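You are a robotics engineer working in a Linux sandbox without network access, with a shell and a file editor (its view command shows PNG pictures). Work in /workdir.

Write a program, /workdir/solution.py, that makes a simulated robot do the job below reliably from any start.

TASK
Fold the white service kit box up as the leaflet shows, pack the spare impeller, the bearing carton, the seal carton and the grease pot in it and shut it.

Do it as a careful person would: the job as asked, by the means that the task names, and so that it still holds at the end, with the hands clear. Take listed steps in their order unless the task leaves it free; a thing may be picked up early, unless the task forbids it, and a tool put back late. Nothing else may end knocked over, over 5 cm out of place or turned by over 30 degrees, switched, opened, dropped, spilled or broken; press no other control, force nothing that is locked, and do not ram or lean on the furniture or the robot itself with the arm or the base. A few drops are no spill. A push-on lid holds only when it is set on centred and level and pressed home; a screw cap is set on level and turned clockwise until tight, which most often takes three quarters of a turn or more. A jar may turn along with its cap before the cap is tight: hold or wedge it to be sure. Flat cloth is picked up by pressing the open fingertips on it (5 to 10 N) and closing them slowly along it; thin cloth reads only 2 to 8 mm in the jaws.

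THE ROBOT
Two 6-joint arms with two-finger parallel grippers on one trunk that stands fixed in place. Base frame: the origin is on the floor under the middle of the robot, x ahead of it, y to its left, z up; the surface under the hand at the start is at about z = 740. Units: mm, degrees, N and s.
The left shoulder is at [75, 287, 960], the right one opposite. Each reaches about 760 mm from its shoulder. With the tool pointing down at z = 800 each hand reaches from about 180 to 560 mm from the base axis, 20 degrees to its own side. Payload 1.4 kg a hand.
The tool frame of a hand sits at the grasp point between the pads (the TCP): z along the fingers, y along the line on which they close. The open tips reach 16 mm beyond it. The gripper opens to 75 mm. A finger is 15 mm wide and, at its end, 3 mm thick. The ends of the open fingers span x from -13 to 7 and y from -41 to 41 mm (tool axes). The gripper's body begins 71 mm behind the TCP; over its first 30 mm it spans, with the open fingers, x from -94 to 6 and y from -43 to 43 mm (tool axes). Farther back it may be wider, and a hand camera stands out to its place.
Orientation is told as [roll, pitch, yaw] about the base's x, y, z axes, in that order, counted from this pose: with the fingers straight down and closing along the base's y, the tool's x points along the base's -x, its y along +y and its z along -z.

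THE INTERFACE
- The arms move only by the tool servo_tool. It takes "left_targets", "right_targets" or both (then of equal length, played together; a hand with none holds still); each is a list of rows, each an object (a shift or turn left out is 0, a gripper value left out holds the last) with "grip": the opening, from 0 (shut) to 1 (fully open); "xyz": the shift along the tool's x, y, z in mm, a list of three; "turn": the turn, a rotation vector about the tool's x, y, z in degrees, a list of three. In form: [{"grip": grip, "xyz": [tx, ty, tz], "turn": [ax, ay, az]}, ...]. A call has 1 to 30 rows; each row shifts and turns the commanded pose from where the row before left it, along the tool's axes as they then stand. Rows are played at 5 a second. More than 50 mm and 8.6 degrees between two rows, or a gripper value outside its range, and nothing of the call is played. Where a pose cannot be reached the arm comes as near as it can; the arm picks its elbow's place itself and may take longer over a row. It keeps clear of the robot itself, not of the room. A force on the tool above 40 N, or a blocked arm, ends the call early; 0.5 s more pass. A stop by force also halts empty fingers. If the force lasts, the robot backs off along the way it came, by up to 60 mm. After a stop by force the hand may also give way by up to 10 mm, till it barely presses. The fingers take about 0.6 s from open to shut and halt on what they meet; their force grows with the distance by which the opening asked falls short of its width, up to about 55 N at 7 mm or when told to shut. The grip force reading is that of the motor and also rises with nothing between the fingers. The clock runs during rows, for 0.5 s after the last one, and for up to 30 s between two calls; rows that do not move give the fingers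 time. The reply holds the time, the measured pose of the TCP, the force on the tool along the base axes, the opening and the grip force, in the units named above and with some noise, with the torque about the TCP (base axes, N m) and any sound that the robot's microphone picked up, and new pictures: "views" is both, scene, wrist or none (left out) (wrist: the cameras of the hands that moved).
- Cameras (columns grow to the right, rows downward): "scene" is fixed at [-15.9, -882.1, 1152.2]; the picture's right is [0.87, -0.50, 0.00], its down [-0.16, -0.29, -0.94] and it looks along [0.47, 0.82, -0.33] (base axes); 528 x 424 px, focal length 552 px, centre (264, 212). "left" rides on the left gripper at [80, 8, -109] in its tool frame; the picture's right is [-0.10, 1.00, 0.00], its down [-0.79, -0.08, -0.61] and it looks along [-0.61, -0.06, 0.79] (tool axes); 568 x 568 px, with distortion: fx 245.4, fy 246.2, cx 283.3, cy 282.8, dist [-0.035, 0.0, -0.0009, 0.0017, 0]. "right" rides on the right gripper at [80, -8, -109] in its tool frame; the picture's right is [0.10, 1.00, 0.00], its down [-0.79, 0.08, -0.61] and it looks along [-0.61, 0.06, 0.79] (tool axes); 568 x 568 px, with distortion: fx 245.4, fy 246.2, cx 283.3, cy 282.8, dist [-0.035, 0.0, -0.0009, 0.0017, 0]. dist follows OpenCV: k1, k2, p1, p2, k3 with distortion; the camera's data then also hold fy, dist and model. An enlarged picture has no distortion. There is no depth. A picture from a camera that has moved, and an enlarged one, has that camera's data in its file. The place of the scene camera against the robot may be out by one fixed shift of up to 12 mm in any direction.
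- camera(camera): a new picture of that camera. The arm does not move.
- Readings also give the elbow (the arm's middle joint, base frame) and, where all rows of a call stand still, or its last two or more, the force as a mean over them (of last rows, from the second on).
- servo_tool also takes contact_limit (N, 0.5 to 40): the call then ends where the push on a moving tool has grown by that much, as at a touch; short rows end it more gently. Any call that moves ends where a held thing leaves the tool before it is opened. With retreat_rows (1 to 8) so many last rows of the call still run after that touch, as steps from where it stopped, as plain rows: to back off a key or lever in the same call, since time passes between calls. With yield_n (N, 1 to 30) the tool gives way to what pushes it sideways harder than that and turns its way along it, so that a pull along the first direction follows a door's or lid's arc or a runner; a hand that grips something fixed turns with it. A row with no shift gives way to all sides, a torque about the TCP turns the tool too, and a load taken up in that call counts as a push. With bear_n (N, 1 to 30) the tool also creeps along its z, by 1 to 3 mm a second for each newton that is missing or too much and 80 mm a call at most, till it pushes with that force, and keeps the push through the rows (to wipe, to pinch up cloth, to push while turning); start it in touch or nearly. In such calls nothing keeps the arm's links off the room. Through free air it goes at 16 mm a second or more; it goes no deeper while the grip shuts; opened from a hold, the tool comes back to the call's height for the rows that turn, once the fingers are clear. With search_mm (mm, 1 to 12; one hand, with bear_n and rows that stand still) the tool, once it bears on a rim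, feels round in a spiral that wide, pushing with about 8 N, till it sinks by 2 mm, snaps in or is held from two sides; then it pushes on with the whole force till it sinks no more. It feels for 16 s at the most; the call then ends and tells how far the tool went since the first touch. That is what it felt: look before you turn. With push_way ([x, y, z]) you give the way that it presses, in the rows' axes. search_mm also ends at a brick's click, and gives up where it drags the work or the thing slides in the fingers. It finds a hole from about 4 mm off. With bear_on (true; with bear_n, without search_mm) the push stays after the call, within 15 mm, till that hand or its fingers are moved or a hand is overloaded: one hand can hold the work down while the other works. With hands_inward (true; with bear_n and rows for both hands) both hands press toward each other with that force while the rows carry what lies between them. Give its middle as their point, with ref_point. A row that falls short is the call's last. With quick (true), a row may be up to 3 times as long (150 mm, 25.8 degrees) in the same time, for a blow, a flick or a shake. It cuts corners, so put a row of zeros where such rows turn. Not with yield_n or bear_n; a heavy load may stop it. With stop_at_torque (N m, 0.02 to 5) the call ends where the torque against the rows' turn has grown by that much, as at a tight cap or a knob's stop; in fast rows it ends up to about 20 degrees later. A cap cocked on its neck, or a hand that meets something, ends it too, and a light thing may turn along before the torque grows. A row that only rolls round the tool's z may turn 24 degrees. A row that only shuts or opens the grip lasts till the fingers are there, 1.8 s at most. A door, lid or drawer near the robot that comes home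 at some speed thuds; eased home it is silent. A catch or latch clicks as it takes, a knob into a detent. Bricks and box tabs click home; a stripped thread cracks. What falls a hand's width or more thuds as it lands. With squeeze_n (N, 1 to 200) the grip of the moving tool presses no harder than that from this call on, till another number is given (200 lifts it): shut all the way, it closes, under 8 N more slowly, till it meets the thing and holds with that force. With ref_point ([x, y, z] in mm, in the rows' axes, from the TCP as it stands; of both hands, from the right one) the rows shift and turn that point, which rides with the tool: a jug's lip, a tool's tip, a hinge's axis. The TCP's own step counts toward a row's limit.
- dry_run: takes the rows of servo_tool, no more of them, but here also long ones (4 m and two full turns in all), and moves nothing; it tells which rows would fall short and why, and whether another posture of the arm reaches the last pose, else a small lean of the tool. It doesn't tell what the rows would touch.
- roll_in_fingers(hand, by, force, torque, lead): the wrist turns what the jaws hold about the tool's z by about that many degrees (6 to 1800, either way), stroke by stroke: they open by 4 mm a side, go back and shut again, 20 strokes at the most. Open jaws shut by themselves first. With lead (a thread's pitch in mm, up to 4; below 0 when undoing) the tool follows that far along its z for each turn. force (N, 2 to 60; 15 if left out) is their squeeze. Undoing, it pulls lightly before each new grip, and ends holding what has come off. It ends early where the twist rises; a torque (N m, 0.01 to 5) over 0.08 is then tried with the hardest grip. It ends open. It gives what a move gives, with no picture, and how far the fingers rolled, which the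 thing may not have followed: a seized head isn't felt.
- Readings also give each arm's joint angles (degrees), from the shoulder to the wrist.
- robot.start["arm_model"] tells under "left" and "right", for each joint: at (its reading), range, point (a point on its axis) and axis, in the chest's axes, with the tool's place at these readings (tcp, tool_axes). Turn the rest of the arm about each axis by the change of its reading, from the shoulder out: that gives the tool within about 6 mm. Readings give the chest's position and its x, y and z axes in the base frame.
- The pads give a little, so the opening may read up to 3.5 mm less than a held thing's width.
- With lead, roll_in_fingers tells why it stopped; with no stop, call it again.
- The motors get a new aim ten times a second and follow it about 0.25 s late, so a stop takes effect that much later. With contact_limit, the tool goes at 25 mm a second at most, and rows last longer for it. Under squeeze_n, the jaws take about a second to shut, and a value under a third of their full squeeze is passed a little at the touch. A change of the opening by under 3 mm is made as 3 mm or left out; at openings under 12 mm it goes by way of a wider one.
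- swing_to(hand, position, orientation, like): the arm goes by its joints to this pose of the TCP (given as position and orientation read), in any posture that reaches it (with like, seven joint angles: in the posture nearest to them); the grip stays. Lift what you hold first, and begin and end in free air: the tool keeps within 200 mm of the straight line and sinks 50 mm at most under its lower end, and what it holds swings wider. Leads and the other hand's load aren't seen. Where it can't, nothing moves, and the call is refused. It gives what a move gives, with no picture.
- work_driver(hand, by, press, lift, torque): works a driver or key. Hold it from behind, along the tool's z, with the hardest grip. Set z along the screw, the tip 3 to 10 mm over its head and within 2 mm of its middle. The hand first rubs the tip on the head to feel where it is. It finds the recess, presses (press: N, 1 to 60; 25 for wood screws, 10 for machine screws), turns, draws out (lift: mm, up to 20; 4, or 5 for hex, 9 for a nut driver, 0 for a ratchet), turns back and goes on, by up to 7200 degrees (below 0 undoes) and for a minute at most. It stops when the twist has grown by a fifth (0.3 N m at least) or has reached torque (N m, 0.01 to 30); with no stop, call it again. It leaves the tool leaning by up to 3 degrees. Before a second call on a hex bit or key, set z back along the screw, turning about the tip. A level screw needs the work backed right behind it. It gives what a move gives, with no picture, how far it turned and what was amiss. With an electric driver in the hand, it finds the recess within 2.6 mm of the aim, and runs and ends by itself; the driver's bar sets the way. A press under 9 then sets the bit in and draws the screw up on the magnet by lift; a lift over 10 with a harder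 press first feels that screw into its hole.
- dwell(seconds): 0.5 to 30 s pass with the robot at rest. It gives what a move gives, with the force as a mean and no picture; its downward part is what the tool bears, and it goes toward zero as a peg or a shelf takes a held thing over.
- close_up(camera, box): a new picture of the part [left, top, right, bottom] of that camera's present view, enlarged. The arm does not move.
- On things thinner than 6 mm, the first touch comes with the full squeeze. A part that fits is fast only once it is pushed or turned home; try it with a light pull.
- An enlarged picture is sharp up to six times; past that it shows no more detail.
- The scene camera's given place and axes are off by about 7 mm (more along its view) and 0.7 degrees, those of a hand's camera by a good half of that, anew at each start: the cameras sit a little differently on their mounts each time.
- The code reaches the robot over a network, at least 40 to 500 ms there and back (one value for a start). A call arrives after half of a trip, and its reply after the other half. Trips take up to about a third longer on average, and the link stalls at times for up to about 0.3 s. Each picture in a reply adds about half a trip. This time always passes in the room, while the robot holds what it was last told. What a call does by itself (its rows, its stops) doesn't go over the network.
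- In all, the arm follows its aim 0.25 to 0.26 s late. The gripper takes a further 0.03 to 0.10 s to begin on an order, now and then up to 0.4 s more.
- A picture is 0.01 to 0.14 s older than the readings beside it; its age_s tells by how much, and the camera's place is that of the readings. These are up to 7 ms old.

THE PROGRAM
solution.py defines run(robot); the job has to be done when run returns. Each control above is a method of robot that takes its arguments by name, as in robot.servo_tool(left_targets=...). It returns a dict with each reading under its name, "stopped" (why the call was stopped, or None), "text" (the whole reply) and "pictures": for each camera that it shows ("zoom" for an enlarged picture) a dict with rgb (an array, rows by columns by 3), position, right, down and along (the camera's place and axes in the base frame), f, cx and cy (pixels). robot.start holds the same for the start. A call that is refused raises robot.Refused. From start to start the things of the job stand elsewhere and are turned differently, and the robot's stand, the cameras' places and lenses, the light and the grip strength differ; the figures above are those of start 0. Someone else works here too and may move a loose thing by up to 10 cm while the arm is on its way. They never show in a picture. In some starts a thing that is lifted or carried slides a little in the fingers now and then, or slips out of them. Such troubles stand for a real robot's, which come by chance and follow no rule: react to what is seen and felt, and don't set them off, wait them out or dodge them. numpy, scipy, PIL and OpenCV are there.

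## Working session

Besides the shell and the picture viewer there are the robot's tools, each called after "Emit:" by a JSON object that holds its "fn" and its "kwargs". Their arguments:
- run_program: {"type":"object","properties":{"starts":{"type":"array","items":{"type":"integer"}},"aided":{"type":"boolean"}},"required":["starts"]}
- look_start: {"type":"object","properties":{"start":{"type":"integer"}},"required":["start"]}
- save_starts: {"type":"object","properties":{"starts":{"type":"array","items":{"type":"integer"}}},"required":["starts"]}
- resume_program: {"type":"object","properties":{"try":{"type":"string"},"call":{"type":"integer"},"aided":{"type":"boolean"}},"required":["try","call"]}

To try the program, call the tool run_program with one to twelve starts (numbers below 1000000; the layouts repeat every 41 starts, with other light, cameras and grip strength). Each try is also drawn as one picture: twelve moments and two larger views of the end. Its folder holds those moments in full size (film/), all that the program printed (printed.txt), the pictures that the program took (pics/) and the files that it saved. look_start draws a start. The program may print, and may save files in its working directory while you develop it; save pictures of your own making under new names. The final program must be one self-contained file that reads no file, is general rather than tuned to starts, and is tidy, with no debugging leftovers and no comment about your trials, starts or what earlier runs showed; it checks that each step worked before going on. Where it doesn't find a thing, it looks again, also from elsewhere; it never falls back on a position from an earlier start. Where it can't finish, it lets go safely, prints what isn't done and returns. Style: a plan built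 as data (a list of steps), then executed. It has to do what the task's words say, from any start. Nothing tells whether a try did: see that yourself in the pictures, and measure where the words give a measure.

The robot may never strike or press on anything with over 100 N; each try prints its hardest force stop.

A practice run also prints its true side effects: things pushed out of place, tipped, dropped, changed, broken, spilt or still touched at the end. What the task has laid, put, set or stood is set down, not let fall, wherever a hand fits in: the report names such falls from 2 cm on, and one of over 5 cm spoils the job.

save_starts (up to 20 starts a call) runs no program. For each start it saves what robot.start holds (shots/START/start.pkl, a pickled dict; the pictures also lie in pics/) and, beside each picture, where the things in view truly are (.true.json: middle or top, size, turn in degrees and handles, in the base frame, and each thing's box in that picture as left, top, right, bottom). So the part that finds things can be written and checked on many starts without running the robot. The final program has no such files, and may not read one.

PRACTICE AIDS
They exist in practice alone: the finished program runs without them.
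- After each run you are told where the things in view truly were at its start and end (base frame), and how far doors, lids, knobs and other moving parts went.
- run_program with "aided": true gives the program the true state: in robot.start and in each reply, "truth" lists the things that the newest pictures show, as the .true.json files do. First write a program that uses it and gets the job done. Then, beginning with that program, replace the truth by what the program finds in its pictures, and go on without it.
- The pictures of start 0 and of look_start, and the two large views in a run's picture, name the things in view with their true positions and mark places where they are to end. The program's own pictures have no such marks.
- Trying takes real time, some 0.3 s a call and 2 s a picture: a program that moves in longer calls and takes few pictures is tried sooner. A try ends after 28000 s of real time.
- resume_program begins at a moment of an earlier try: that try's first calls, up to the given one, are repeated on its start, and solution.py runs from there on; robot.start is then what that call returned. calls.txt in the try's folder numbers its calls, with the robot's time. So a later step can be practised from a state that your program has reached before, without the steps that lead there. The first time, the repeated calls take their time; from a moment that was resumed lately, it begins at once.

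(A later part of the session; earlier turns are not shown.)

```bash
cd /workdir; sed -n 1,290p src/p4_folding.py
```

```text
# --------------------------------------------------------------------------- folding

CREASE_MOMENT = 1.35e-3     # N m for each mm of a crease's length, once it yields
CREASE_YIELD = 10.0         # degrees from which a fold stays in part
CREASE_SET = 0.56           # the share of the rest that stays
SETTING_TIME = 5.0          # s for which a fold is held so that it sets


def crease_moment(name, rest, angle):
    """The moment that holds a crease at an angle, N m."""
    share = np.clip((angle - rest) / (rest / CREASE_SET + CREASE_YIELD - rest), 0, 1)
    return CREASE_MOMENT * norm(PANEL[name].corners[1] - PANEL[name].corners[0]) * share


def crease_frame(box, name, along):
    """A point on a crease, the ways out to the panel when flat, along the crease and up."""
    panel = PANEL[name]
    out, axis, up = (box.way(way, panel.parent) for way in (panel.out, panel.axis, Z))
    return box.point(panel.hinge, panel.parent) + axis * along, out, axis, up


def edge_spots(name):
    """Places along a crease from which the panel's far edge is straight ahead."""
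    panel = PANEL[name]
    offsets = panel.corners - panel.hinge
    ends = offsets[offsets @ panel.out > panel.width - 0.5] @ panel.axis
    shares = (0.4, 0.6) if name == "inner wall" else (0.2, 0.5, 0.8)
    return [ends.min() + np.ptp(ends) * share for share in shares]


def rolled(out, up, roll, flip, lean):
    """Tool axes that close across a crease, with the hand's top rolled inward and leaned along it."""
    y, z = flip * (out * cosd(roll) + up * sind(roll)), out * sind(roll) - up * cosd(roll)
    return np.c_[cross(y, z), y, z] @ turn(Y, lean)


def lowest_x(axes):
    """The x of the fingertips' end that comes lowest."""
    return 0.5 - 5.5 * np.clip(axes[2, 0] * 10, -1, 1)


def cleared(aim):
    """The pose above an aim from which the hand is free to travel."""
    return aim.backed(45).shifted(35 * Z)


def pressing(spots, force, against=np.zeros(3), shapes=()):
    """The path and its variants for shut fingers that press the card down while the box takes these shapes."""
    def path(box, spot, heading, ahead, aside):
        axes = tool_axes(np.array([ahead, aside, -1]), turn(Z, heading) @ X)
        aim = Aim(box.point([*spot, CARD]), axes, 0, np.array([lowest_x(axes), 0, TIP]), against - force * Z)
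        return [replace(pose, shape=shape) for shape in ({}, *shapes) for pose in (aim, cleared(aim))]
    return path, product(spots, range(0, 360, 45), (-0.2, 0.1, 0.4), (-0.8, -0.4, 0, 0.4, 0.8))


def steadiness(bench, work, holds):
    """For each hold, a margin against the work turning the box on the table or tipping it over the table's edge."""
    edge = np.array([bench.edge, 0, TABLE])
    turning = abs(cross(work.p - holds.p[:, None], work.force)[..., 2]).max(1) / (36 * np.maximum(-holds.force[:, 2], 12))
    pinning = cross(holds.p - edge, holds.force)[:, 1] + cross(work.p - edge, work.force)[:, 1].min()
    return np.minimum(25 * (1 - turning), pinning / 20)


class Hold:
    """While it lasts, the helping hand presses the card down, and the working hand is at its first aim."""

    def __init__(self, rig, path, ways, helping, helps):
        self.rig, self.path, self.helping = rig, path, helping
        self.hand, self.way, self.help = rig.choose_pair(path, ways, helping, helps, partial(steadiness, rig.bench))

    def __enter__(self):
        rig, helper = self.rig, other(self.hand)
        aims = self.path(rig.box, *self.way)
        rig.approach(self.hand, aims[0])
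        rig.look(self.hand)
        press, above = self.helping(rig.box, *self.help)[:2]
        rig.travel(helper, above)
        rig.land({helper: press})
        rig.belief.nudged(1.5, 0.4)
        rig.look(self.hand)
        return self

    def __exit__(self, trouble, *_):
        rig, helper = self.rig, other(self.hand)
        if not trouble:
            rig.go(helper, rig.aim[helper].eased(), cleared(rig.aim[helper]), step=20)


def lift_edge(rig, name, span=64):
    """Start a fold: one fingertip presses inside the crease, the other squeezes the edge, the hand rolls."""
    width = PANEL[name].width
    pressing_down, rolling = (-3.5, 23, -1.5, 7), [(0, 27, 4.5, 7), (4, 27, 4.5, 7), (9, 27, 4.5, 6.5), (15, 26, 4.5, 5.5), (22, 24, 4.5, 4)]

    def straddle(box, along, flip, roll, press=0.0, lift=0.0, inward=0.0, opening=FULL_OPENING, bite=0):
        hinge, out, _, up = crease_frame(box, name, along)
        axes, force = rolled(out, up, roll, flip, 0), lift * (up * cosd(roll) - out * sind(roll))
        tip = np.array([lowest_x(axes), -flip * (opening / 2 + np.clip(1.5 + roll / 3, 0, 3)), TIP])
        return Aim(hinge - out * (span + 3 - width) + up * CARD / 2, axes, opening, tip,
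                   force - press * up - inward * out, cross(flip * axes[:, 1] * opening / 1000, force), bite)

    def squeezing(box, along, flip, roll, press, lift, inward):
        return straddle(box, along, flip, roll, press, lift, inward, span - roll / 6, 26)

    def path(box, *way):
        return [*[squeezing(box, *way, *state) for state in (*rolling[::-1], pressing_down)], straddle(box, *way, -3).shifted(35 * Z)]

    def at(*state):
        return squeezing(box, *way, *state).shifted(off)

    hand, way = rig.choose(path, product(edge_spots(name), (1, -1)))
    rig.approach(hand, path(rig.box, *way)[-1], rig.sweep(hand, path(rig.box, *way)))
    rig.look(hand)
    box = rig.box
    rig.go(hand, straddle(box, *way, -3.5).shifted(10 * Z), step=15)
    rig.go(hand, straddle(box, *way, -3.5, 2), step=4, rest=1)
    touch = straddle(box, *way, -3.5, 2, 0, 1.5, span)
    rig.track(hand, [touch] * 2, most=6, step=3, rest=2)
    off = rig.where(hand) - touch.p
    squeeze, pressed = (12, 14, 10)[rig.attempt % 3], at(*pressing_down)
    stages = [(replace(pressed, bite=0), {})] * 2 + [(pressed, {"rest": 3, "squeeze_n": force}) for force in (7, squeeze)]
    stages += [(at(*state), {"swing": 0.8, "persist": 2}) for state in rolling]
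    trim = 0.0
    for aim, options in stages:
        rig.go(hand, replace(aim, force=aim.force + trim * Z), **options)
        trim = np.clip(trim + 0.6 * (aim.force - rig.felt(hand))[2], -7, 4)
    loose = [straddle(box, *way, *state).shifted(off + up * Z) for *state, up in ((5, 8, 0), (5, 8), (-3, 40))]
    rig.go(hand, at(5, 14, 0, 4), *loose, rest=1, persist=2)
    rig.go(hand, loose[-1].shifted(35 * Z), step=25, squeeze_n=200)


def raise_edge(rig, name, angle, tip, thrust):
    """Start a fold: the pad of an open finger thrusts against the edge of `tip` and carries it up."""
    width = (PANEL[tip].hinge - PANEL[name].hinge) @ PANEL[name].out + PANEL[tip].width

    def touch(box, along, flip, skew, a, onward=0.0, thrust=0.0, lead=0.0):
        hinge, out, _, up = crease_frame(box, name, along)
        axes = rolled(out, up, 0.2 * a - 5, flip, 0) @ turn(Z, skew)
        pad = np.array([0.5, flip * FULL_OPENING / 2, TIP - min(width * sind(box.angle(name)) + CARD / 2, 10)])
        force = onward * (up * cosd(a) - out * sind(a)) - thrust * min(1, (100 - a) / 85) * (out * cosd(a) + up * sind(a))
        return Aim(hinge + width * (out * cosd(a + lead) + up * sind(a + lead)), axes, FULL_OPENING, pad, force, shape={name: a})

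    def path(box, *way):
        rest = box.angle(name)
        beside = touch(box, *way, rest).shifted(7 * box.way(PANEL[name].out, PANEL[name].parent))
        return [beside.shifted((18 + width * sind(angle)) * Z), beside, *[touch(box, *way, a, need + 0.6, thrust, 300 / width) for a in (rest, 15, angle)]]

    need = crease_moment(name, 0, 90) / width * 1000
    out = rig.box.way(PANEL[name].out)
    with Hold(rig, path, product(edge_spots(tip), (1, -1), (0, -12, 12)), *pressing(behind(name), 10 + 1.2 * thrust, 0.35 * thrust * out)) as hold:
        hand, way, box = hold.hand, hold.way, rig.box
        rest, beside = box.angle(name), path(box, *way)[1]
        rig.go(hand, beside.shifted(8 * Z))
        rig.go(hand, replace(beside, force=-1.5 * Z), step=4, rest=1)
        rig.go(hand, touch(box, *way, rest, -1.5, 2), rest=1)
        rig.go(hand, touch(box, *way, rest, -1, thrust))
        low, a, extra = rig.where(hand)[2] - width * sind(rest), rest, 0.0
        for _ in range(25):
            aim = touch(box, *way, a, need + extra, thrust, 300 / width)
            rig.go(hand, aim, step=3)
            before, a = a, np.degrees(np.arcsin(np.clip((rig.where(hand)[2] - low) / width, 0, 1)))
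            extra += 0.6 * (a - before < 120 / width)
            if a > angle or extra > 2.5 or (touch(box, *way, a).p - rig.where(hand)) @ out > 25:
                break
        rig.go(hand, rig.here(hand).shifted(5 * out), path(box, *way)[0])


def behind(name, backs=(50, 90, 130)):
    """Places on a panel's parent that lie behind its crease."""
    panel, parent = PANEL[name], PANEL[PANEL[name].parent]
    spots = [panel.hinge - panel.out * back + panel.axis * along for back in backs for along in range(-60, 61, 30)]
    return [tuple(spot[:2]) for spot in spots if (spot @ parent.normals.T < (parent.corners * parent.normals).sum(1) - 14).all()]


def pushing(box, name, along, roll, flip, lean, need, depth, opening=0):
    """A finger whose back touches a panel's outside near its edge; `need` N at the edge turn the panel."""
    panel = PANEL[name]
    out, radial, onward = box.way(panel.out), box.way(panel.out, name), box.way(Z, name)
    angle = (atand(radial[2], radial @ out) + 45) % 360 - 45
    edge = box.point(panel.hinge + panel.axis * along + panel.out * panel.width - Z * CARD / 2, name)
    axes = rolled(out, Z, roll, flip, lean)
    if angle < 90 + roll:       # the edge lies against the finger's back, where only friction carries it up
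        p = edge + (out * sind(roll) - Z * cosd(roll)) * depth + flip * axes[:, 1] * (3 + depth / 6)
        slope = min(90 - angle, 9 - roll)
        force = (Z * sind(slope) - out * cosd(slope)) * need / sind(angle + slope)
    else:
        p = edge - radial * depth * 0.8 - onward * (1 + 3.5 * cosd(angle - 90 - roll))
        force = onward * need * panel.width / (panel.width - depth * 0.8)
    return Aim(p, axes, opening, np.array([lowest_x(axes), -flip * opening / 2, TIP]), force)


def fold_over(rig, name, angle):
    """Push a lifted panel over to an angle while the other hand holds its parent down."""
    width = PANEL[name].width

    def path(box, along, flip, lean, first, last):
        rest, out = box.angle(name), box.way(PANEL[name].out)

        def at(a):
            roll, depth = np.interp(a, (30, 90), (first, last)), np.interp(a, (60, 90), (min(width * sind(rest), 12), 12))
            need = np.interp(a, (22, 36, 60, 90), (900, 1150, 1150, 900)) * crease_moment(name, rest, a + 4) / width
            need += np.interp(a, (134, 146), (0, 4))        # then the ears bend too
            return replace(pushing(box.folded({name: a}), name, along, roll, flip, lean, need, depth), shape={name: a})
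        beside = at(rest).eased().shifted(8 * out)
        pushes = [at(a) for a in np.r_[np.linspace(rest, 132, 10), np.linspace(132, angle, 4)[1:]]]
        back = [at(a).eased() for a in np.linspace(angle, 0.55 * angle, 4)[1:]]
        return [beside.shifted(30 * Z), beside, *pushes, *back, back[-1].shifted(4 * out + 35 * Z)]

    ways = product(edge_spots(name), (1, -1), (-25, 0, 25, 45), np.array([-30, -20]) + max(rig.box.angle(name), 10), (0, 20))
    with Hold(rig, path, ways, *pressing(behind(name, (50, 90)), 20, shapes=[{name: a} for a in (90, 120, angle)])) as hold:
        hand, aims, out = hold.hand, path(rig.box, *hold.way), rig.box.way(PANEL[name].out)
        rig.go(hand, aims[0], aims[1].shifted(8 * Z), step=15)
        rig.go(hand, replace(aims[1], force=-Z), step=3, rest=1)
        off = Z * np.clip((rig.where(hand) - aims[1].p)[2], -2, 3)
        rig.go(hand, aims[1].shifted(off + 1.5 * Z), aims[2].shifted(off + 1.5 * Z), aims[3].shifted(off - 2 * Z), step=3, rest=1)
        off = off + out * np.clip((rig.where(hand) - aims[3].p) @ out, -12, 0)
        aims = [aim.shifted(off) for aim in aims]
        rig.go(hand, *[aim.shifted(-3 * Z) for aim in aims[4:6]], step=3)
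        rig.track(hand, aims[6:-4] + aims[-5:-4] * 2, free=rig.box.way(PANEL[name].axis), step=4)
        rig.wait(SETTING_TIME)
        rig.go(hand, *aims[-4:], step=15)


def twist_ear(rig, name, last=154):
    """Pinch an ear from above and turn it round its crease while the other hand holds the base."""
    ear, side = PANEL[name], PANEL[name].parent

    def path(box, flip, upright, lean, ahead):
        rest = box.angle(name)

        def at(a, opening=CARD, upright=upright):
            shape = {side: upright, name: a}
            bent = box.folded(shape)
            out, top = bent.way(ear.out, name), bent.way(PANEL[side].out, name)
            pinch = bent.point(ear.hinge + ear.out * (32 if flip < 0 else 36) + PANEL[side].out * 2, name)
            axes = tool_axes(-top * cosd(lean) + out * sind(lean), flip * out)
            torque = bent.way(ear.axis, name) * crease_moment(name, rest, a) * (opening == CARD)
            return Aim(pinch, axes, opening, torque=torque, bite=9 * (opening == CARD), shape=shape, touching=(name, side))
        first, final = replace(at(rest + ahead, 60), p=at(rest, 60, box.angle(side)).p, shape={}), at(90, 30, 87)
        return [first.backed(40), first, *[at(a) for a in np.linspace(rest + ahead, last, 6)],
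                at(90, upright=87).eased(), final, final.backed(40)]

    ways = product((1, -1), (78, 85), (-20, 0, 20), (0, 15))
    with Hold(rig, path, ways, *pressing(product((-40, 0, 40), (-120, -50, 50, 120)), 12)) as hold:
        hand, aims = hold.hand, path(rig.box, *hold.way)
        rig.go(hand, *aims[:2])
        rig.pinch(hand, aims[2], 30)
        rig.go(hand, *aims[3:-3], swing=7, rest=1)
        rig.wait(SETTING_TIME)
        rig.go(hand, *aims[-3:], swing=8, step=15, squeeze_n=200)


def tip_up(rig, name, angle):
    """Start a fold from its other end: one hand keeps the panel flat, the other pinches a side and tips the box up."""
    panel = PANEL[name]

    def tipped(a):
        return {name: a, "lying": name}

    def path(box, side, v, flip, lean):
        def at(a, opening=CARD, lift=0.0):
            shape = {**tipped(a), side: box.angle(side) - 0.25 * a * ("side" in name)}
            bent, wall = box.folded(shape), PANEL[side]
            axes = tool_axes(bent.way(Y * sind(lean) - wall.out * cosd(lean), side), bent.way(flip * Y))
            return Aim(bent.point(wall.hinge + 33 * wall.out + v * Y, side), axes, opening, force=lift * bent.way(Z),
                       bite=9 * (opening == CARD), shape=shape, touching=(side,))
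        lifting = [at(a, lift=2.5) for a in np.linspace(0, angle, 7)[1:]]
        return [at(0, 30).backed(45), at(0, 30), at(0), *lifting, *[at(a) for a in np.linspace(angle, 0, 5)[1:]], at(0, 30), at(0, 30).backed(45)]

    sides = [side for side in ("left side", "right side") if side != name]
    ways = product(sides, *(((-30, 30), (1, -1), (-30, 0, 30)) if "side" in name else ((-15,), (1, -1), (15, 30, 45, 55))))
    spots = [tuple(panel.hinge + 24 * panel.out + along * panel.axis)[:2] for along in (-40, -15, 15, 40)]
    with Hold(rig, path, ways, *pressing(spots, 21, shapes=[tipped(angle)])) as hold:
        hand, aims = hold.hand, path(rig.box, *hold.way)
        rig.go(hand, *aims[:2])
        rig.pinch(hand, aims[2], 30)
        rig.go(hand, *aims[3:9], swing=5)
        rig.wait(SETTING_TIME)
        rig.go(hand, *aims[9:11], swing=5)
    rig.go(hand, *aims[11:], swing=5, squeeze_n=200)


def swing_lid(rig, last=161):
    """Put the shut fingers behind the lifted lid and push it up and over, so that both its creases set."""
    def shape(a):
        return {"back wall": min(a, 90), "lid": max(a - 90, 0)}

    def path(box, along, flip, first, lean):
        rest = box.angle("back wall") + box.angle("lid")
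```

```bash
cd /workdir; sed -n 290,525p src/p4_folding.py
```

```text
        rest = box.angle("back wall") + box.angle("lid")

        def at(a, off=0.0, force=1.5, deep=1):
            bent = box.folded(shape(a))
            roll, under = np.interp(a, (20, 100, 160), (first, -25, -10)), np.interp(a, (20, 60, 150), (15, 20, 80))
            gap = max(under * sind(roll + 90 - a), 0) + 4 + off
            axes = rolled(box.way(Y), Z, roll, flip, lean)
            return Aim(bent.point([along, 343 - under * deep, -gap], "flap"), axes, 0, force=bent.way(force * Z, "flap"),
                       shape=shape(a), touching=("flap",), alone=a > 125)
        back = [replace(at(a, force=0), shape={}, touching=("flap", "lid"), alone=True) for a in np.linspace(last, 80, 4)[1:]]
        return [at(rest, 12, 0, -1.5), at(rest, 12, 0), *map(at, np.r_[np.linspace(rest, 125, 7), np.linspace(125, last, 4)[1:]]), *back, back[-1].backed(40)]

    ways = product((-45, 0, 45), (1, -1), (-55, -40), (-30, 0, 30))
    with Hold(rig, path, ways, *pressing(product((-45, 0, 45), (-40, -25)), 14, shapes=[shape(125)])) as hold:
        hand, aims = hold.hand, path(rig.box, *hold.way)
        rig.go(hand, *aims[:9], step=15)
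    for name, angle in shape(125).items():
        rig.belief.expect(name, angle, 10)
    rig.park(other(hand))
    rig.go(hand, *aims[9:-4], step=15)
    rig.wait(SETTING_TIME)
    rig.go(hand, *aims[-4:], step=20)


def change_to(box, goal):
    return np.r_[goal[:2] - box.place[:2], wrapped(goal[2] - box.place[2])]


def carry(rig, goal):
    """Pinch a standing wall and slide the box to a new place."""
    change = change_to(rig.box, goal)

    def path(box, u, v, flip, lean):
        thick = CARD if abs(u) > 90 else 10
        axes = rolled(box.way(X if thick == CARD else Y), Z, 0, flip, lean)
        first = Aim(box.point([u, v, 36]), axes, thick, bite=9, touching=tuple(INDEX))
        aims = []
        for share in np.linspace(0, 1, 5):
            moved = Box(box.place + change * share, box.angles)
            aims.append(replace(first, p=moved.point([u, v, 36]), axes=moved.axes @ box.axes.T @ axes, shape={"place": tuple(moved.place)}))
        before, after = (replace(aim, opening=30, bite=0) for aim in (aims[0], aims[-1]))
        return [before.backed(40), before, *aims, after, after.backed(40)]

    walls = {"left side": (-96.5, -30), "right side": (96.5, -30), "inner wall": (0, -83.2)}
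    spots = [spot for name, spot in walls.items() if rig.box.angle(name) > 80]
    hand, way = rig.choose(path, [(*spot, flip, lean) for spot, flip, lean in product(spots, (1, -1), (-30, 0, 30))])
    aims = path(rig.box, *way)
    rig.approach(hand, aims[0], rig.sweep(hand, aims))
    rig.look(hand)
    aims = path(rig.box, *way)
    rig.go(hand, *aims[:2])
    rig.pinch(hand, aims[2], 30)
    rig.go(hand, *aims[3:-2], step=12, rest=2)
    rig.belief.x[PLACE] += change
    rig.go(hand, *aims[-2:], squeeze_n=200)


def twist_panel(rig, name, pinches, carried, last):
    """Pinch a panel of the lid and turn it round its crease while the other hand holds the base.

    `pinches` are places on the flat blank; `carried` are the angles by which the lid may give way meanwhile."""
    panel, moving = PANEL[name], (name, "back wall", "lid")

    def path(box, pinch, flip, lean, ahead, given):
        rest = np.array([box.angle(crease) for crease in moving])

        def at(angles, opening=CARD):
            shape = dict(zip(moving, angles))
            bent, inward = box.folded(shape), turn(Z, lean) @ -Y
            axes = tool_axes(bent.way(inward, name), bent.way(flip * cross(inward, Z), name))
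            torque = bent.way(panel.axis, name) * crease_moment(name, rest[0], angles[0]) * (opening == CARD)
            return Aim(bent.point([*pinch, CARD / 2], name), axes, opening, torque=torque, bite=9 * (opening == CARD),
                       shape=shape, touching=(name,))
        first, final = rest + [ahead, 0, 0], np.array([last, *(rest[1:] + given * np.array([0.6, 0.4]))])
        start = replace(at(first, 40), p=at(rest).p, shape={})
        loose = max(0.6 * last, first[0]), *(rest[1:] + final[1:]) / 2
        return [start.backed(35), start, *map(at, np.linspace(first, final, 7)), at(loose).eased(), at(loose, 22), at(loose, 22).backed(30)]

    ways = product(pinches, (1, -1), (-45, -30, -15, -7, 0, 7, 15, 30, 45), (0, 20), carried)
    with Hold(rig, path, ways, *pressing(product((-55, 0, 55), (-45, -10)), 12)) as hold:
        hand, aims = hold.hand, path(rig.box, *hold.way)
        rig.go(hand, *aims[:2])
        rig.pinch(hand, aims[2], 40)
        for aim in aims[3:-3]:
            rig.go(hand, aim, swing=7, persist=2)
        rig.wait(SETTING_TIME)
        rig.go(hand, *aims[-3:], swing=8, step=15, squeeze_n=200, persist=2)


def twist_wing(rig, name):
    twist_panel(rig, name, [(123 * np.sign(PANEL[name].hinge[0]), 274)], (0, -15), 154)


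def twist_flap(rig):
    """The flap is left well short of square: it then presses on the front wall and keeps the lid shut."""
    twist_panel(rig, "flap", [(-40, 329), (40, 329)], (0, -12), 100)


def shut_lid(rig):
    """One hand stands the back wall up and lowers the lid; the other holds the front wall as a shoehorn for the flap."""
    def horn(box, u, flip, lean):
        def at(roll, gap, down=0):
            return Aim(box.point([u, -78, 54]), rolled(box.way(-Y), Z, -roll, flip, lean), gap,
                       np.array([0.5, -flip * gap / 2, TIP - 11]), -down * Z, touching=tuple(INDEX))
        return [at(45, 40, 3), at(45, 40).shifted(60 * Z), at(45, 27, 4), at(35, 30, 1), at(25, 35), at(14, 40), at(14, 40).backed(50)]

    def path(box, along, flip, lean, last):
        back, lid = box.angle("back wall"), box.angle("lid")

        def at(upright, over, reach, push, drag=0.0, off=0.0):
            a, shape = upright + over, {"back wall": upright, "lid": over}
            bent, axes = box.folded(shape), rolled(box.way(Y), Z, np.interp(a, (45, 110, 180), (-60, -45, last)), flip, lean)
            spot = [along, 137.5 + reach, -off - np.interp(a, (45, 90, 160), (8, 4, 0))]
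            return Aim(bent.point(spot, "lid"), axes, 0, force=bent.way([0, drag * push, push], "lid"), shape=shape, touching=("lid",))
        reach, low = np.interp(back + lid, (45, 85), (140, 15)), max(back, 42)
        sliding = [at(back + (low - back) * share, lid + 10 * share, reach + (15 - reach) * share, 0.5 + share) for share in (0, 0.33, 0.67, 1)]
        rising = [at(a, lid + 14, 18, np.interp(a, (42, 90), (1, 3.5))) for a in np.linspace(low, 90, 4)[1:]]
        climbing = [at(90, *state, 0.6) for state in ((57, 35, 3.5), (61, 65, 2.5), (63, 95, 2), (64, 115, 2))]
        closing = [at(90, over, 110, push, 0.2) for over, push in ((63, 4), (66, 7), (72, 8), (78, 8), (82, 9))]
        return [at(back, lid, reach, 0, off=15).backed(35), at(back, lid, reach, 0, off=15), *sliding, *rising, *climbing, *closing,
                at(90, 90, 110, 12, 0.2)]

    with Hold(rig, path, product((-30, 0, 30), (1, -1), (-30, 0, 30), (-30, -15)), horn, product((-25, 0, 25), (1, -1), (-20, 0, 20))) as hold:
        hand, helper, aims = hold.hand, other(hold.hand), path(rig.box, *hold.way)
        horns = horn(rig.box, *hold.help)
        rig.go(helper, horns[2], step=4, rest=1)
        for aim in aims[:14]:
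            rig.go(hand, aim, step=8)
            if (rig.where(hand) - aim.p) @ rig.box.way(Y) > 28:
                raise Trouble("the lid is caught")
        for aim in horns[3:6]:
            rig.go(helper, aim, swing=3)
        for aim in aims[14:-1]:
            rig.go(hand, aim, step=4, rest=1)
        rig.go(helper, horns[6])
    for share in (0.1, 0.4, 0.7, 1):
        if rig.where(hand)[2] > aims[-1].p[2]:
            rig.go(hand, replace(aims[-1], force=aims[-1].force * share), step=3, rest=2)
    rig.wait(SETTING_TIME)
    rig.go(hand, aims[-1].eased().shifted(15 * Z), step=5)
    rig.go(hand, aims[-1].eased().shifted(120 * Z + 60 * rig.box.way(Y)), step=20)


def roll_front(rig, opening=58):
    """Push the front wall up and the inner wall over it, then squeeze the two until the tabs click."""
    names = "front wall", "wall top", "inner wall"

    def straddle(box, along, flip, lean, v, z, gap, roll=0, inner=False, **load):
        """The fingertip outside the wall, or the inner one, is at v and z."""
        axes = rolled(box.way(-Y), Z, roll, flip, lean)
        return Aim(box.point([-along, v, z]), axes, gap, np.array([lowest_x(axes), (0.5 - inner) * flip * gap, TIP]),
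                   shape=dict(zip(names, (90, 90, np.interp(z, (20, 52), (90, 10))))), **load)

    def from_flat(box, roll, *way):
        rest, out = [box.angle(name) for name in names], box.way(-Y)

        def push(angles, need, depth=14):
            shape = dict(zip(names, angles))
            tilt = np.interp(sum(angles), (40, 120), (-10, roll))
            return replace(pushing(box.folded(shape), "inner wall", way[0], tilt, *way[1:], need, depth, opening), shape=shape)
        under = push(rest, 0.6, 18)
        beside = under.eased().shifted(12 * out)
        rising = [under] + [push((a, rest[1] + 4, rest[2] + 3), 2.2, 18) for a in np.linspace(rest[0] + 10, 90, 6)]
        over = [push((88, a, 10), 4) for a in np.linspace(15, 60, 4)]
        down = [straddle(box, *way, -48, z, 56, inner=True, force=pull * out - 7 * Z) for z, pull in ((59, 2), (49, 1.5), (43, 0))]
        return [beside.shifted(40 * Z), beside, *rising, *over, *down]

    def from_half_rolled(box, _, *way):
        """The outer finger stands the front wall up before the inner one comes down on the inner wall."""
        rest, out = box.angle(names[0]), box.way(-Y)
        rising = [replace(straddle(box, *way, -89 - 35 * cosd(a), 35 * sind(a), 62, -25, force=-push * out), shape={names[0]: a}, touching=names)
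                  for a, push in zip(np.linspace(rest, 88, 4), (0, 2, 4, 6))]
        beside = rising[0].shifted(12 * out)
        return [beside.shifted(45 * Z), beside, *rising, straddle(box, *way, -90, 35, 44, -10, force=-4 * out - 7 * Z, touching=names)]

    def squeezes(box, way, z):
        """Lift the tabs over the base to their slots, then draw the inner wall down."""
        return [straddle(box, *way, -88, z, 10, tilt, force=-down * Z, bite=10, touching=names)
                for tilt, down in ((5, 3), (-6, 3), (10, 7), (10, 18))]

    def path(box, *way):
        begun = sum(box.angle(name) for name in names) > 125
        return (from_half_rolled if begun else from_flat)(box, *way) + squeezes(box, way[1:], 9)

    ways = product((0, 10), (-15, 15), (1, -1), (-20, 0, 20))
    with Hold(rig, path, ways, *pressing([(u, v) for u in (-20, 0, 20) for v in (30, 50)], 18)) as hold:
        hand, box, way, aims = hold.hand, rig.box, hold.way[1:], path(rig.box, *hold.way)
        rig.go(hand, *aims[:2])
        for aim in aims[2:-4]:
            rig.go(hand, aim, step=6, persist=3)
        rig.heard = ""
        for down in (3, 10, 16):
            rig.go(hand, straddle(box, *way, -87.5, 9, 31, 5, force=-down * Z), step=5, rest=1, squeeze_n=10, persist=3)
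            if rig.where(hand)[2] < TABLE + 15:
                break
        for z in (11, 17, 17):
            for aim, squeeze in zip(squeezes(box, way, z), (45, 45, 8, 12)):
                if "click" not in rig.heard:
                    rig.go(hand, aim, rest=3, squeeze_n=squeeze, persist=3)
            if "click" in rig.heard:
                break
            rig.go(hand, *[straddle(box, *way, -90, up, 17, 5) for up in (9, 20)], step=5, rest=1, persist=3)
        free, top = straddle(box, *way, -95, 12, 24), straddle(box, *way, -83.5, 54, 0)
        rig.go(hand, free, free.backed(58), top.shifted(12 * Z), step=20, squeeze_n=200)
        if "click" in rig.heard:
            rig.go(hand, top, replace(top, force=-18 * Z), step=4, rest=2)
            rig.go(hand, top, top.backed(40), step=15)


def drag(rig, goal, force=12):
    """Slide the blank over the table, pressing it down with both hands."""
    start, change = rig.box.place, 1.1 * change_to(rig.box, goal)
    spots = [list(product((-50, 0, 50), vs)) for vs in ((-120, -50), (160, 220))]
    count = int(max(norm(change[:2]) / 20, abs(change[2]) / 5)) + 1

    def path(box, spot, heading, ahead, aside, count=1):
        axes = tool_axes(np.array([ahead, aside, -1]), turn(Z, heading) @ X)
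        points = [Box(start + change * share, box.angles).point([*spot, CARD]) for share in np.linspace(0, 1, count + 1)]
        pull = unit(points[1] - points[0]) * 0.42 * force
        aims = [Aim(p, axes, 0, np.array([lowest_x(axes), 0, TIP]), pull - force * Z) for p in points]
        return [aims[0].eased().shifted(40 * Z), *aims, aims[-1].eased().shifted(40 * Z)]

    ways = [list(product(part, range(0, 360, 90), (-0.2, 0.1, 0.4, 0.7), (-0.4, 0, 0.4))) for part in spots]
    hand, *chosen = rig.choose_pair(path, ways[0], path, ways[1], lambda work, holds: 99 + 0 * holds.opening)
    paths = {h: path(rig.box, *way, count) for h, way in zip((hand, other(hand)), chosen)}
    rig.approach(hand, paths[hand][0])
    rig.travel(other(hand), paths[other(hand)][0])
    rig.look(hand)
    rig.move({h: [aims[1].eased(), replace(aims[1], force=-force * Z), *aims[1:-1]] for h, aims in paths.items()}, step=8, rest=2)
    spots = [rig.where(h) for h in paths]
    rig.move({h: [rig.here(h), rig.here(h).shifted(60 * Z)] for h in paths}, step=20)
    before = [aims[1].p for aims in paths.values()]
    turned = atand(*(spots[1] - spots[0])[1::-1]) - atand(*(before[1] - before[0])[1::-1])
    middle = np.mean(spots, 0) + turn(Z, turned) @ (rig.box.origin - np.mean(before, 0))
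    rig.belief.x[PLACE] = *middle[:2], start[2] + wrapped(turned)
    rig.belief.nudged(0.15 * norm(change[:2]), 0.15 * abs(change[2]))
```

```bash
cd /workdir; sed -n 1,30p src/p1_geometry.py; grep -n "class Item" -A 62 src/p1_geometry.py; grep -n "class Bench" -A 28 src/p1_geometry.py; cat dev/ed.py; cat dev/stub_begin.py
```

```text
"""Fold the service kit box as its leaflet shows, pack the four spares in it and shut it.

A model of the box's panels is fitted to the pictures; that also tells the errors of the arms and cameras.
make_plan lists the steps as data. For each one the box is first moved to where both arms can work on it,
then the step is done and its outcome is measured, and it is tried again until it is seen to be done.
"""
import re
from contextlib import suppress
from copy import copy, deepcopy
from dataclasses import dataclass, field, replace
from functools import cached_property, partial
from itertools import islice, product

import cv2
import numpy as np
from scipy.ndimage import gaussian_filter, map_coordinates
from scipy.optimize import least_squares
from scipy.spatial.distance import cdist
from scipy.spatial.transform import Rotation

# --------------------------------------------------------------------------- geometry

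X, Y, Z = np.eye(3)
HANDS = ("left", "right")
TABLE = 740.0
DOWN = np.diag([-1.0, 1.0, -1.0])       # tool axes at orientation [0, 0, 0]


class Trouble(Exception):
    """A step did not go as planned."""
263:class Item:
264-    """A thing to pack. Its coloured part reaches from `foot` up to its top."""
265-    name: str
266-    colour: str
267-    width: float
268-    height: float
269-    square: bool
270-    foot: float = 0.0
271-    place: np.ndarray = None    # the middle of its underside
272-    yaw: float = 0.0
273-    inside: np.ndarray = None   # its place in the box's frame, while it lies in the tray
274-    missed: tuple = ()          # places at which it was sought in vain
275-
276-    def settle(self, place, box):
277-        in_tray = box.angle("front wall") > 80 and (abs(box.local(place)[:2]) < PANEL["base"].outline.max(0)).all()
278-        self.place, self.inside = place, box.local(place) if in_tray else None
279-
280-    def lose(self):
281-        self.missed += () if self.place is None else (self.place,)
282-        self.place = self.inside = None
283-
284-    def top(self, share):
285-        """Points on its top, at this share of the way from the middle to the rim."""
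286-        return self.place + (self.corners()[1::2] - self.place) * [share, share, 1]
287-
288-    def corners(self):
289-        """Points that span its coloured part."""
290-        count, radius = (4, self.width / 2 ** 0.5) if self.square else (24, self.width / 2)
291-        angles = self.yaw + 45 + np.arange(count) * 360 / count
292-        return self.place + np.array([(radius * cosd(a), radius * sind(a), z) for a in angles for z in (self.foot, self.height)])
293-
294-    def distances(self, points):
295-        x, y, z = parts((points - self.place) @ turn(Z, self.yaw))
296-        aside = np.maximum(abs(x), abs(y)) if self.square else np.hypot(x, y)
297-        return np.maximum(aside - self.width / 2, z - self.height)
298-
299-
300-KIT = [Item("impeller", "black", 54, 18, False), Item("bearing carton", "green", 50, 17, True),
301-       Item("seal carton", "orange", 42, 19, True), Item("grease pot", "red", 45, 18, False, foot=13)]
302-
303-
304-# --------------------------------------------------------------------------- the box
305-
306-CARD = 3.0
307-
308-
309-@dataclass
310-class Panel:
311-    """A panel of the flat blank: u to the box's right, v toward the lid, from the base's middle."""
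312-    name: str
313-    parent: str
314-    outline: list           # the first two points lie on the crease
315-    creases: tuple = (0,)   # the outline's sides that are creases; the others are cut
316-
317-    def __post_init__(self):
318-        self.outline = np.array(self.outline, float)
319-        flat = np.c_[self.outline, np.full(len(self.outline), CARD / 2)]
320-        self.hinge = (flat[0] + flat[1]) / 2
321-        along, inward = unit(flat[1] - flat[0]), flat.mean(0) - self.hinge
322-        self.out = unit(inward - along * (inward @ along))
323-        self.axis = cross(self.out, Z)
324-        sides = np.roll(flat, -1, 0) - flat
325-        self.normals = unit(cross(sides, Z)) * np.sign(cross(sides[0], inward)[2])
249:class Bench:
250-    """The x of the table's near edge, the place (x, y, yaw) of the leaflet's foot and bare spots aside."""
251-    edge: float
252-    leaflet: np.ndarray
253-    spots: np.ndarray = None
254-
255-    def leaflet_room(self, points):
256-        """Distance from the leaflet, which leans back on its stand."""
257-        x, y, z = parts((points - [*self.leaflet[:2], TABLE]) @ turn(Z, self.leaflet[2]))
258-        return np.max([z * sind(LEAFLET_LEAN) - x * cosd(LEAFLET_LEAN), x - LEAFLET_DEPTH,
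259-                       abs(y) - LEAFLET_WIDTH / 2, z - LEAFLET_HEIGHT], 0)
260-
261-
262-@dataclass(eq=False)
263-class Item:
264-    """A thing to pack. Its coloured part reaches from `foot` up to its top."""
265-    name: str
266-    colour: str
267-    width: float
268-    height: float
269-    square: bool
270-    foot: float = 0.0
271-    place: np.ndarray = None    # the middle of its underside
272-    yaw: float = 0.0
273-    inside: np.ndarray = None   # its place in the box's frame, while it lies in the tray
274-    missed: tuple = ()          # places at which it was sought in vain
275-
276-    def settle(self, place, box):
277-        in_tray = box.angle("front wall") > 80 and (abs(box.local(place)[:2]) < PANEL["base"].outline.max(0)).all()
def sub(f,a,b,n=1):
    import glob
    f=glob.glob('/workdir/src/'+f+'*')[0] if '/' not in f else '/workdir/'+f
    s=open(f).read(); assert s.count(a)==n,(f,a,s.count(a))
    open(f,'w').write(s.replace(a,b))
def swap(f,name,new):
    """replace a whole def (top level or method) by new text"""
    import glob,re
    f=glob.glob('/workdir/src/'+f+'*')[0]; s=open(f).read()
    m=re.search(r'^( *)def '+name+r'\(.*?(?=\n+\1(?:def |class |@|# |[A-Z_]+ ?[=,])|\n+(?:def |class |@|# -|[A-Z_]+ ?[=,])|\n*\Z)',s,re.S|re.M); assert m,name
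    open(f,'w').write(s[:m.start()]+new.strip('\n')+s[m.end():])
import sys; sys.path.insert(0,'/workdir/dev')
from dv import *
def run(robot):
    carry_on(begin(robot))
```

```bash
cd /workdir; cat dev/dv.py; cat dev/tr; cat dev/off2.py | head -60; cat dev/t1.py | head -40
```

```text
"""development helpers: counting robot, checkpoints, truth printing, overlays"""
import sys,pickle,os,time,traceback; sys.path.insert(0,'/workdir/dev')
from core import *
import core
np.set_printoptions(precision=1,suppress=True,linewidth=170)
SH={'':'box','right side':'RS','left side':'LS','right front ear':'RFE','left front ear':'LFE','right back ear':'RBE','left back ear':'LBE','front wall':'FW','wall top':'WT','inner wall':'IW','back wall':'BW','lid':'LID','lid flap':'FL','right lid wing':'RW','left lid wing':'LW'}
PN={'RS':'right side','LS':'left side','RFE':'right front ear','LFE':'left front ear','RBE':'right back ear','LBE':'left back ear','FW':'front wall','WT':'wall top','IW':'inner wall','BW':'back wall','LID':'lid','FL':'flap','RW':'right wing','LW':'left wing'}
AB={v:k for k,v in PN.items()}
def angles(r):
    o={}
    for t in r.get('truth',[]):
        n=t['name'][22:]
        if t['name'].startswith('white') and n in SH: o[SH[n]]=t['now'] if 'now' in t else (*t['centre'],t['yaw'],t['tilt'])
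    return o
def things(r): return {i.name:(*t['centre'],t['yaw'],t['tilt']) for t in r.get('truth',[]) for i in KIT if t['name'].endswith(i.name) and not t['name'].startswith('goal') and 'centre' in t}
def log(*a): open('log.txt','a').write(' '.join(map(str,a)).replace('np.float64','')+'\n')
f0=lambda v:','.join(f'{c:.0f}' for c in v).replace('-0,','0,')
class Count:
    def __init__(s,robot,n=0): s._r=robot; s.n=n; s.start=robot.start; s.Refused=robot.Refused; s.last=robot.start; s.true=angles(robot.start); s.things=things(robot.start)
    def __getattr__(s,k):
        f=getattr(s._r,k)
        def g(**kw):
            s.n+=1; r=f(**kw); s.last=r
            s.true.update(angles(r)); s.things.update(things(r))
            if r.get('stopped') or (k=='servo_tool' and 'short' in r['text']): log('ODD',s.n,r.get('stopped'),[l for l in r['text'].split('\n') if 'short' in l])
            snd=re.findall('heard:.*',r.get('text',''))
            if snd: log('SOUND',s.n,snd)
            return r
        return g
def small(v):
    v=copy(v); v.rgb=None if v.rgb is None else v.rgb.astype(np.uint8); v.masks={}; v.__dict__.pop('red',None); v.__dict__.pop('bright',None); return v
def big(v): v.rgb=v.rgb.astype(np.float32); return v
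def save(rig,name):
    d={k:v for k,v in rig.__dict__.items() if k!='robot'}; d['reply']={k:v for k,v in rig.reply.items() if k!='pictures'}
    d['first']={k:small(v) for k,v in rig.first.items()}
    for v in d['first'].values(): v.rgb=v.arms=None
    os.makedirs('ck',exist_ok=True); pickle.dump((rig.robot.n,d,rig.robot.true),open(f'ck/{rig.robot.n}.pkl','wb'))
def load(robot,run,call):
    import glob
    n,d,true=pickle.load(open(glob.glob(f'/workdir/runs/{run}*/ck/{call}.pkl')[0],'rb')); rig=Rig.__new__(Rig); rig.__dict__={"caution":{"other arm":0,"body":0},"attempt":0,**d}; rig.robot=Count(robot,n); rig.robot.true={**true,**rig.robot.true}
    return rig
def snap(rig,c=(0,0,30),half=60):
    u=rig.first['scene'].project(rig.box.point(c)); x0=np.clip(u[0]-half*1.245,0,528-2.49*half); y0=np.clip(u[1]-half,0,424-2*half)
    rig.robot.close_up(camera='scene',box=[int(x0),int(y0),int(x0+2.49*half),int(y0+2*half)])
def overlay(view,name):
    im=cv2.resize(np.clip(view.rgb[...,::-1],0,255).astype(np.uint8),None,fx=1.25,fy=1.25)
    if hasattr(view,'marks'):
        for u,g in zip(view.project(view.marks[0]),view.marks[1]): cv2.circle(im,tuple(int(c*1.25+.6) for c in u),1,(0,200,0) if g else (0,0,255),-1)
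    if name: os.makedirs('fit',exist_ok=True); cv2.imwrite(f'fit/{name}.jpg',im)
    return im
RIG=[None]; SEEN=[]; LAST={}; CHEAT=[False]
def install():
  _see=Belief.see_box
  def see(self,view,unsure=()):
    b=deepcopy(self); r=_see(self,view,unsure); SEEN[:]=SEEN[-3:]+[(b,view,r)]
    if not unsure and RIG[0]: overlay(view,f'{RIG[0].robot.n:04d}_{view.source[0]}_{int(100*(r or 0))}')
    return r
  Belief.see_box=see
  _play=Rig.play
  def play(self,poses,rows_per_call,*pa,**o):
    try: _play(self,poses,rows_per_call,*pa,**o)
    finally:
        B=self.box; s=f'{self.robot.n} {sys._getframe(3 if sys._getframe(2).f_code.co_name=="go" else 2).f_code.co_name[:9]}'
        for h in poses:
            a=self.aim[h]; p,R=self.pose(h)
            s+=f' {h[0]}@{f0(B.local(self.where(h)))} e{f0(B.axes.T@(self.where(h)-a.p))} r{f0(B.axes.T@rotvec(R@a.axes.T))} F{f0(B.axes.T@self.felt(h))} w{self.opening(h):.0f}/{self.reply[h+"_finger_force"]:.0f}'
        for k,v in angles(self.robot.last).items():
            if k=='box':
                if k not in LAST or max(abs(np.subtract(v,LAST[k])))>1.5: s+=f' box{f0(v)}'; LAST[k]=v
            elif abs(v-LAST.get(k,0))>1.2: s+=f' {k}={v:.0f}'; LAST[k]=v
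        for k,v in things(self.robot.last).items():
            if k in LAST and max(abs(np.subtract(v,LAST[k])))>3: s+=f' {k[:3]}{f0(v)}'
            LAST[k]=v
        log(s)
  Rig.play=play
  def look(self,hand):
    SEEN.clear()
    try: _look(self,hand)
    finally:
      if (SEEN[0][2] or 1)<.5:
        log('LOOK',self.robot.n,*[f'{s or 0:.2f}' for _,_,s in SEEN]); os.makedirs('obs',exist_ok=True)
        for k,(b,v,s) in enumerate(SEEN): pickle.dump((b,[small(v)],b.box,[],dict(self.robot.true)),open(f'obs/look{k}_{self.robot.n:04d}.pkl','wb'))
  _look=Rig.look; Rig.look=look
  _cp=Rig.choose_pair; _ch=Rig.choose
  def rnd(r): return re.sub(r'(\d\.\d)\d+',r'\1',str(r))
  def cp(self,*a): r=_cp(self,*a); self.rehearsing or log('  pair',rnd(r)); return r
  def ch(self,*a): r=_ch(self,*a); self.rehearsing or log('  choose',rnd(r)); return r
  Rig.choose_pair=cp; Rig.choose=ch
  _fb=core.fit_box
  def fb(belief,views,before,unsure):
    rig=RIG[0]; os.makedirs('obs',exist_ok=True); pickle.dump((belief,[small(v) for v in views],before,unsure,dict(rig.robot.true)),open(f'obs/{rig.robot.n:04d}.pkl','wb'))
    r=_fb(belief,views,before,unsure); rig.share=r[0]; return r
  core.fit_box=fb
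  _in=core.inspect
  def ins(rig,likely):
    try: _in(rig,likely)
    finally:
        B=rig.box; T=rig.robot.true; o=[]; bad=False
        for k,v in sorted(T.items()):
            if k=='box': o.append('@'+f0((v[0],v[1],v[3]))+' d'+f0(change_to(Box((v[0],v[1],v[3]),B.angles),B.place))+(f' tilt{v[4]}' if v[4] else '')); continue
            b=B.angle(PN[k])
            if PN[k] in likely or abs(b-v)>4: o.append(f'{k}={v:.0f}'+(f'/{b:.0f}' if abs(b-v)>2 else ''))
            if CHEAT[0] and abs(b-v)>5: rig.belief.expect(PN[k],v,1)
        if 'box' not in T or not rig.robot.last.get('truth'): o=['@'+f0(B.place)]+[f'{AB[k]}~{B.angle(k):.0f}' for k in likely]
        log('SEEN',rig.robot.n,f't{rig.reply["time"]:.0f} s{getattr(rig,"share",0):.2f}',*o)
    save(rig,'')
  core.inspect=ins
  _pf=core.perform
  def pf(rig,step): log('STEP',rig.robot.n,step.name); return _pf(rig,step)
  core.perform=pf
  _si=core.sight_item
  def si(rig,hand,item):
    r=_si(rig,hand,item); t=rig.robot.things.get(item.name)
    log('ITEM',rig.robot.n,item.name[:4],hand[0],'none' if r is None else f'off{r:.0f}',item.place is not None and '@'+f0(item.place),t and item.place is not None and f'd{f0(item.place[:2]-t[:2])} y{(item.yaw-t[3]+45)%90-45:.0f} tilt{t[4]}'); return r
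  core.sight_item=si
  _fi=core.fit_item
  def fi(view,item):
    os.makedirs('obs',exist_ok=True); pickle.dump((small(view),item,RIG[0].robot.things.get(item.name)),open(f'obs/item{RIG[0].robot.n:04d}.pkl','wb')); return _fi(view,item)
  core.fit_item=fi
  core.print=lambda *a: log('SAYS',RIG[0].robot.n,*a)
def begin(robot):
    install(); rig=RIG[0]=Rig(Count(robot)); survey(rig); T=rig.robot.things; b=rig.robot.true.get('box')
    log('SURVEY',rig.robot.n,f't{rig.reply["time"]:.0f}',int(rig.bench.edge),f0(rig.bench.leaflet),b and 'd'+f0(change_to(Box((b[0],b[1],b[3]),rig.box.angles),rig.box.place)),*[i.name[:3]+('-' if i.place is None else f0(i.place[:2]-T[i.name][:2]) if i.name in T else '?') for i in rig.items])
    save(rig,''); return rig
def resume(robot,run,call):
    install(); rig=RIG[0]=load(robot,run,call); return rig
def carry_on(rig,first=0,last=99):
    plan=core.make_plan(rig)
    try:
        for k,st in enumerate(plan):
            if first<=k<=last and not core.perform(rig,st): log('FAILED',k,st.name); return False
    except Exception: log('CRASH',traceback.format_exc()); return False
    log('END',rig.robot.n,rig.reply['time']); return True
def filming(rig,fn,where,half=40):
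    old=Rig.play
    def p(self,poses,*a,**k):
        old(self,poses,*a,**k)
        if fn in (sys._getframe(3).f_code.co_name,sys._getframe(2).f_code.co_name): snap(self,where(self),half)
    Rig.play=p
#!/usr/bin/env python3
"""compact per-step digest of a run's logs: tr RUN [width]"""
import sys,glob,re,itertools
W=int(sys.argv[2]) if len(sys.argv)>2 else 420
for d in sorted(glob.glob('/workdir/runs/'+sys.argv[1]+'*')):
    print('==',d.split('/')[-1]); steps=[['survey',[],0]]
    for l in open(d+'/log.txt'):
        w=l.split()
        if not w: continue
        if w[0]=='STEP': steps.append([w[1]+' '+' '.join(w[2:]).replace('the ',''),[],0])
        elif w[0]=='SAYS': steps[-1][1].append(w[1]+':'+l.split(': ',1)[-1].strip().replace('the ','')[:34]); steps[-1][2]+=9
        elif w[0] in('FAILED','CRASH') or 'Error' in w[0]: steps[-1][1].append(l.strip()[:6 if w[0]=='FAILED' else 90]); steps[-1][2]+=9
        elif w[0]=='ODD' and 'left the tool' not in l: steps[-1][1].append('ODD'+w[1]+' '+' '.join(w[2:])[:40]); steps[-1][2]+=9
        elif w[0]=='SEEN':
            a=[x for x in w[4:] if '=' in x and (not re.match(r'[RL][FB]E',x) or 'ear' in steps[-1][0])]
            if a: steps[-1][1].append(w[1]+'['+' '.join(a[:4])+']'); steps[-1][2]+=1
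    for n,ev,bad in steps:
        if bad>2:
            out=[]
            for k,g in itertools.groupby(ev,key=lambda e:re.sub(r'^\d+','',e)): g=list(g); out.append(g[0]+(f'x{len(g)}' if len(g)>1 else ''))
            s=' '.join(out); print(' #'+n+':',s if len(s)<W else s[:W*2//3]+' … '+s[-W//3:])
"""offline feasibility scans"""
import sys; sys.path.insert(0,'/workdir/dev')
from core import *
import core,pickle,time
np.set_printoptions(precision=1,suppress=True,linewidth=170)
class Done(Exception): pass
class FakeRobot:
    start=pickle.load(open('/workdir/shots/0/start.pkl','rb'))
def least(s,hand,aims): return {k:float(v.min()) for k,v in s.margins(hand,aims,s.box).items()}
class OffRig(Rig):
    def choose(s,path,ways):
        b=s.rank(path,ways); raise Done((b[0].score,b[0].hand,b[0].way,least(s,b[0].hand,b[0].aims)) if b else None)
    def choose_pair(s,path,ways,helping,helps,m):
        try: h,w,hp=Rig.choose_pair(s,path,ways,helping,helps,m)
        except Trouble: raise Done(None)
        a=path(s.box,*w); b=helping(s.box,*hp); gap=arm_room(s.sweep(h,[x for x in a if not x.alone]),s.sweep(other(h),b))-LEAST_GAP
        d={**least(s,h,a),**{'H'+k:v for k,v in least(s,other(h),b).items()},'gap':gap/2,'twist':float(m(stacked(a),stacked(b[:1]))[0])}
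        raise Done((soft_min(d.values()),h,(w,hp),d))
def mk(edge=187,leaf=(720,0,0),place=(400,0,180),cls=OffRig):
    rig=mk.base.get(cls) or mk.base.setdefault(cls,cls(FakeRobot)); rig=copy(rig); rig.belief=Belief(); rig.items=deepcopy(KIT)
    rig.bench=Bench(edge,np.array(leaf,float)); rig.belief.x[PLACE]=place; return rig
mk.base={}
def walk(rig):
    core.find_stance=lambda rig,st: (9,st.stance)
    for st in make_plan(rig):
        yield st
        for k,v in st.likely.items(): rig.belief.expect(k,v,1)
def pr(rig,st,place):
    r=copy(rig); r.belief=deepcopy(rig.belief); r.belief.x[PLACE]=place
    try: st.action(r,*st.arguments)
    except Done as d: return d.args[0]
def br(r):
    if r is None: return 'X'.ljust(8)
    k=min(r[3],key=r[3].get); return f'{r[1][0]}{r[3][k]:.0f}{k[:4]}'.ljust(8)
def full(r):
    return 'X' if r is None else re.sub(r'(\d)\.\d+',r'\1',f'{r[0]} {r[1]} {r[2]} '.replace('np.float64','').replace('np.int64','')+' '.join(f'{k}{v:.0f}' for k,v in r[3].items() if v<12))
class Dg(OffRig):
    def one(s,path,ways,hands):
        out=[]
        for hand in hands:
            best=None
            for w in ways:
                m=s.margins(hand,path(s.box,*w),s.box); sc=soft_min(v.min() for v in m.values())
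                if best is None or sc>best[0]: best=(round(sc),hand[0],w,{k:(round(v.min()),int(v.argmin())) for k,v in m.items() if v.min()<10})
            out.append(best)
        return out
    def choose(s,path,ways): raise Done(s.one(path,list(ways),HANDS))
    def choose_pair(s,path,ways,helping,helps,m): raise Done(s.one(path,list(ways),HANDS)+['H']+s.one(helping,list(helps)[::3],HANDS))
def dg(place,angles,f,*a,**k):
    rig=mk(place=place,cls=Dg,**k)
    for n,v in angles.items(): rig.belief.expect(n,v,1)
    try: f(rig,*a)
    except Done as d: print(place,str(d.args[0]).replace('np.float64',''))
def pb(place,angles,f,*a,**k):
    rig=mk(place=place,**k)
    for n,v in angles.items(): rig.belief.expect(n,v,1)
    try: f(rig,*a)
    except Done as d: return d.args[0]
if __name__=='__main__':
    rig=mk(edge=int(sys.argv[2]) if len(sys.argv)>2 else 187); which=eval(sys.argv[1])
from off2 import *
import inspect as I
src=I.getsource(core.swing_lid)
A={'left side':89,'right side':89,'left front ear':90,'right front ear':90,'left back ear':90,'right back ear':90,'front wall':90,'wall top':82,'inner wall':97,'back wall':24}
for rel,und in ((125,'(20, 60, 150), (15, 20, 80)'),(135,'(20, 60, 150), (15, 20, 80)'),(140,'(20, 60, 150), (15, 20, 80)'),(135,'(20, 60, 130, 160), (15, 20, 45, 80)'),(145,'(20, 60, 150), (15, 20, 80)')):
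    s=src.replace('125',str(rel)).replace('(20, 60, 150), (15, 20, 80)',und); d={}; exec(s,core.__dict__,d)
    for place in ((415,-20,160),(415,10,160),(425,-20,153),(405,-40,167),(415,-20,175)):
        print(rel,und[-12:],place,full(pb(place,A,d['swing_lid'])),flush=True)
```

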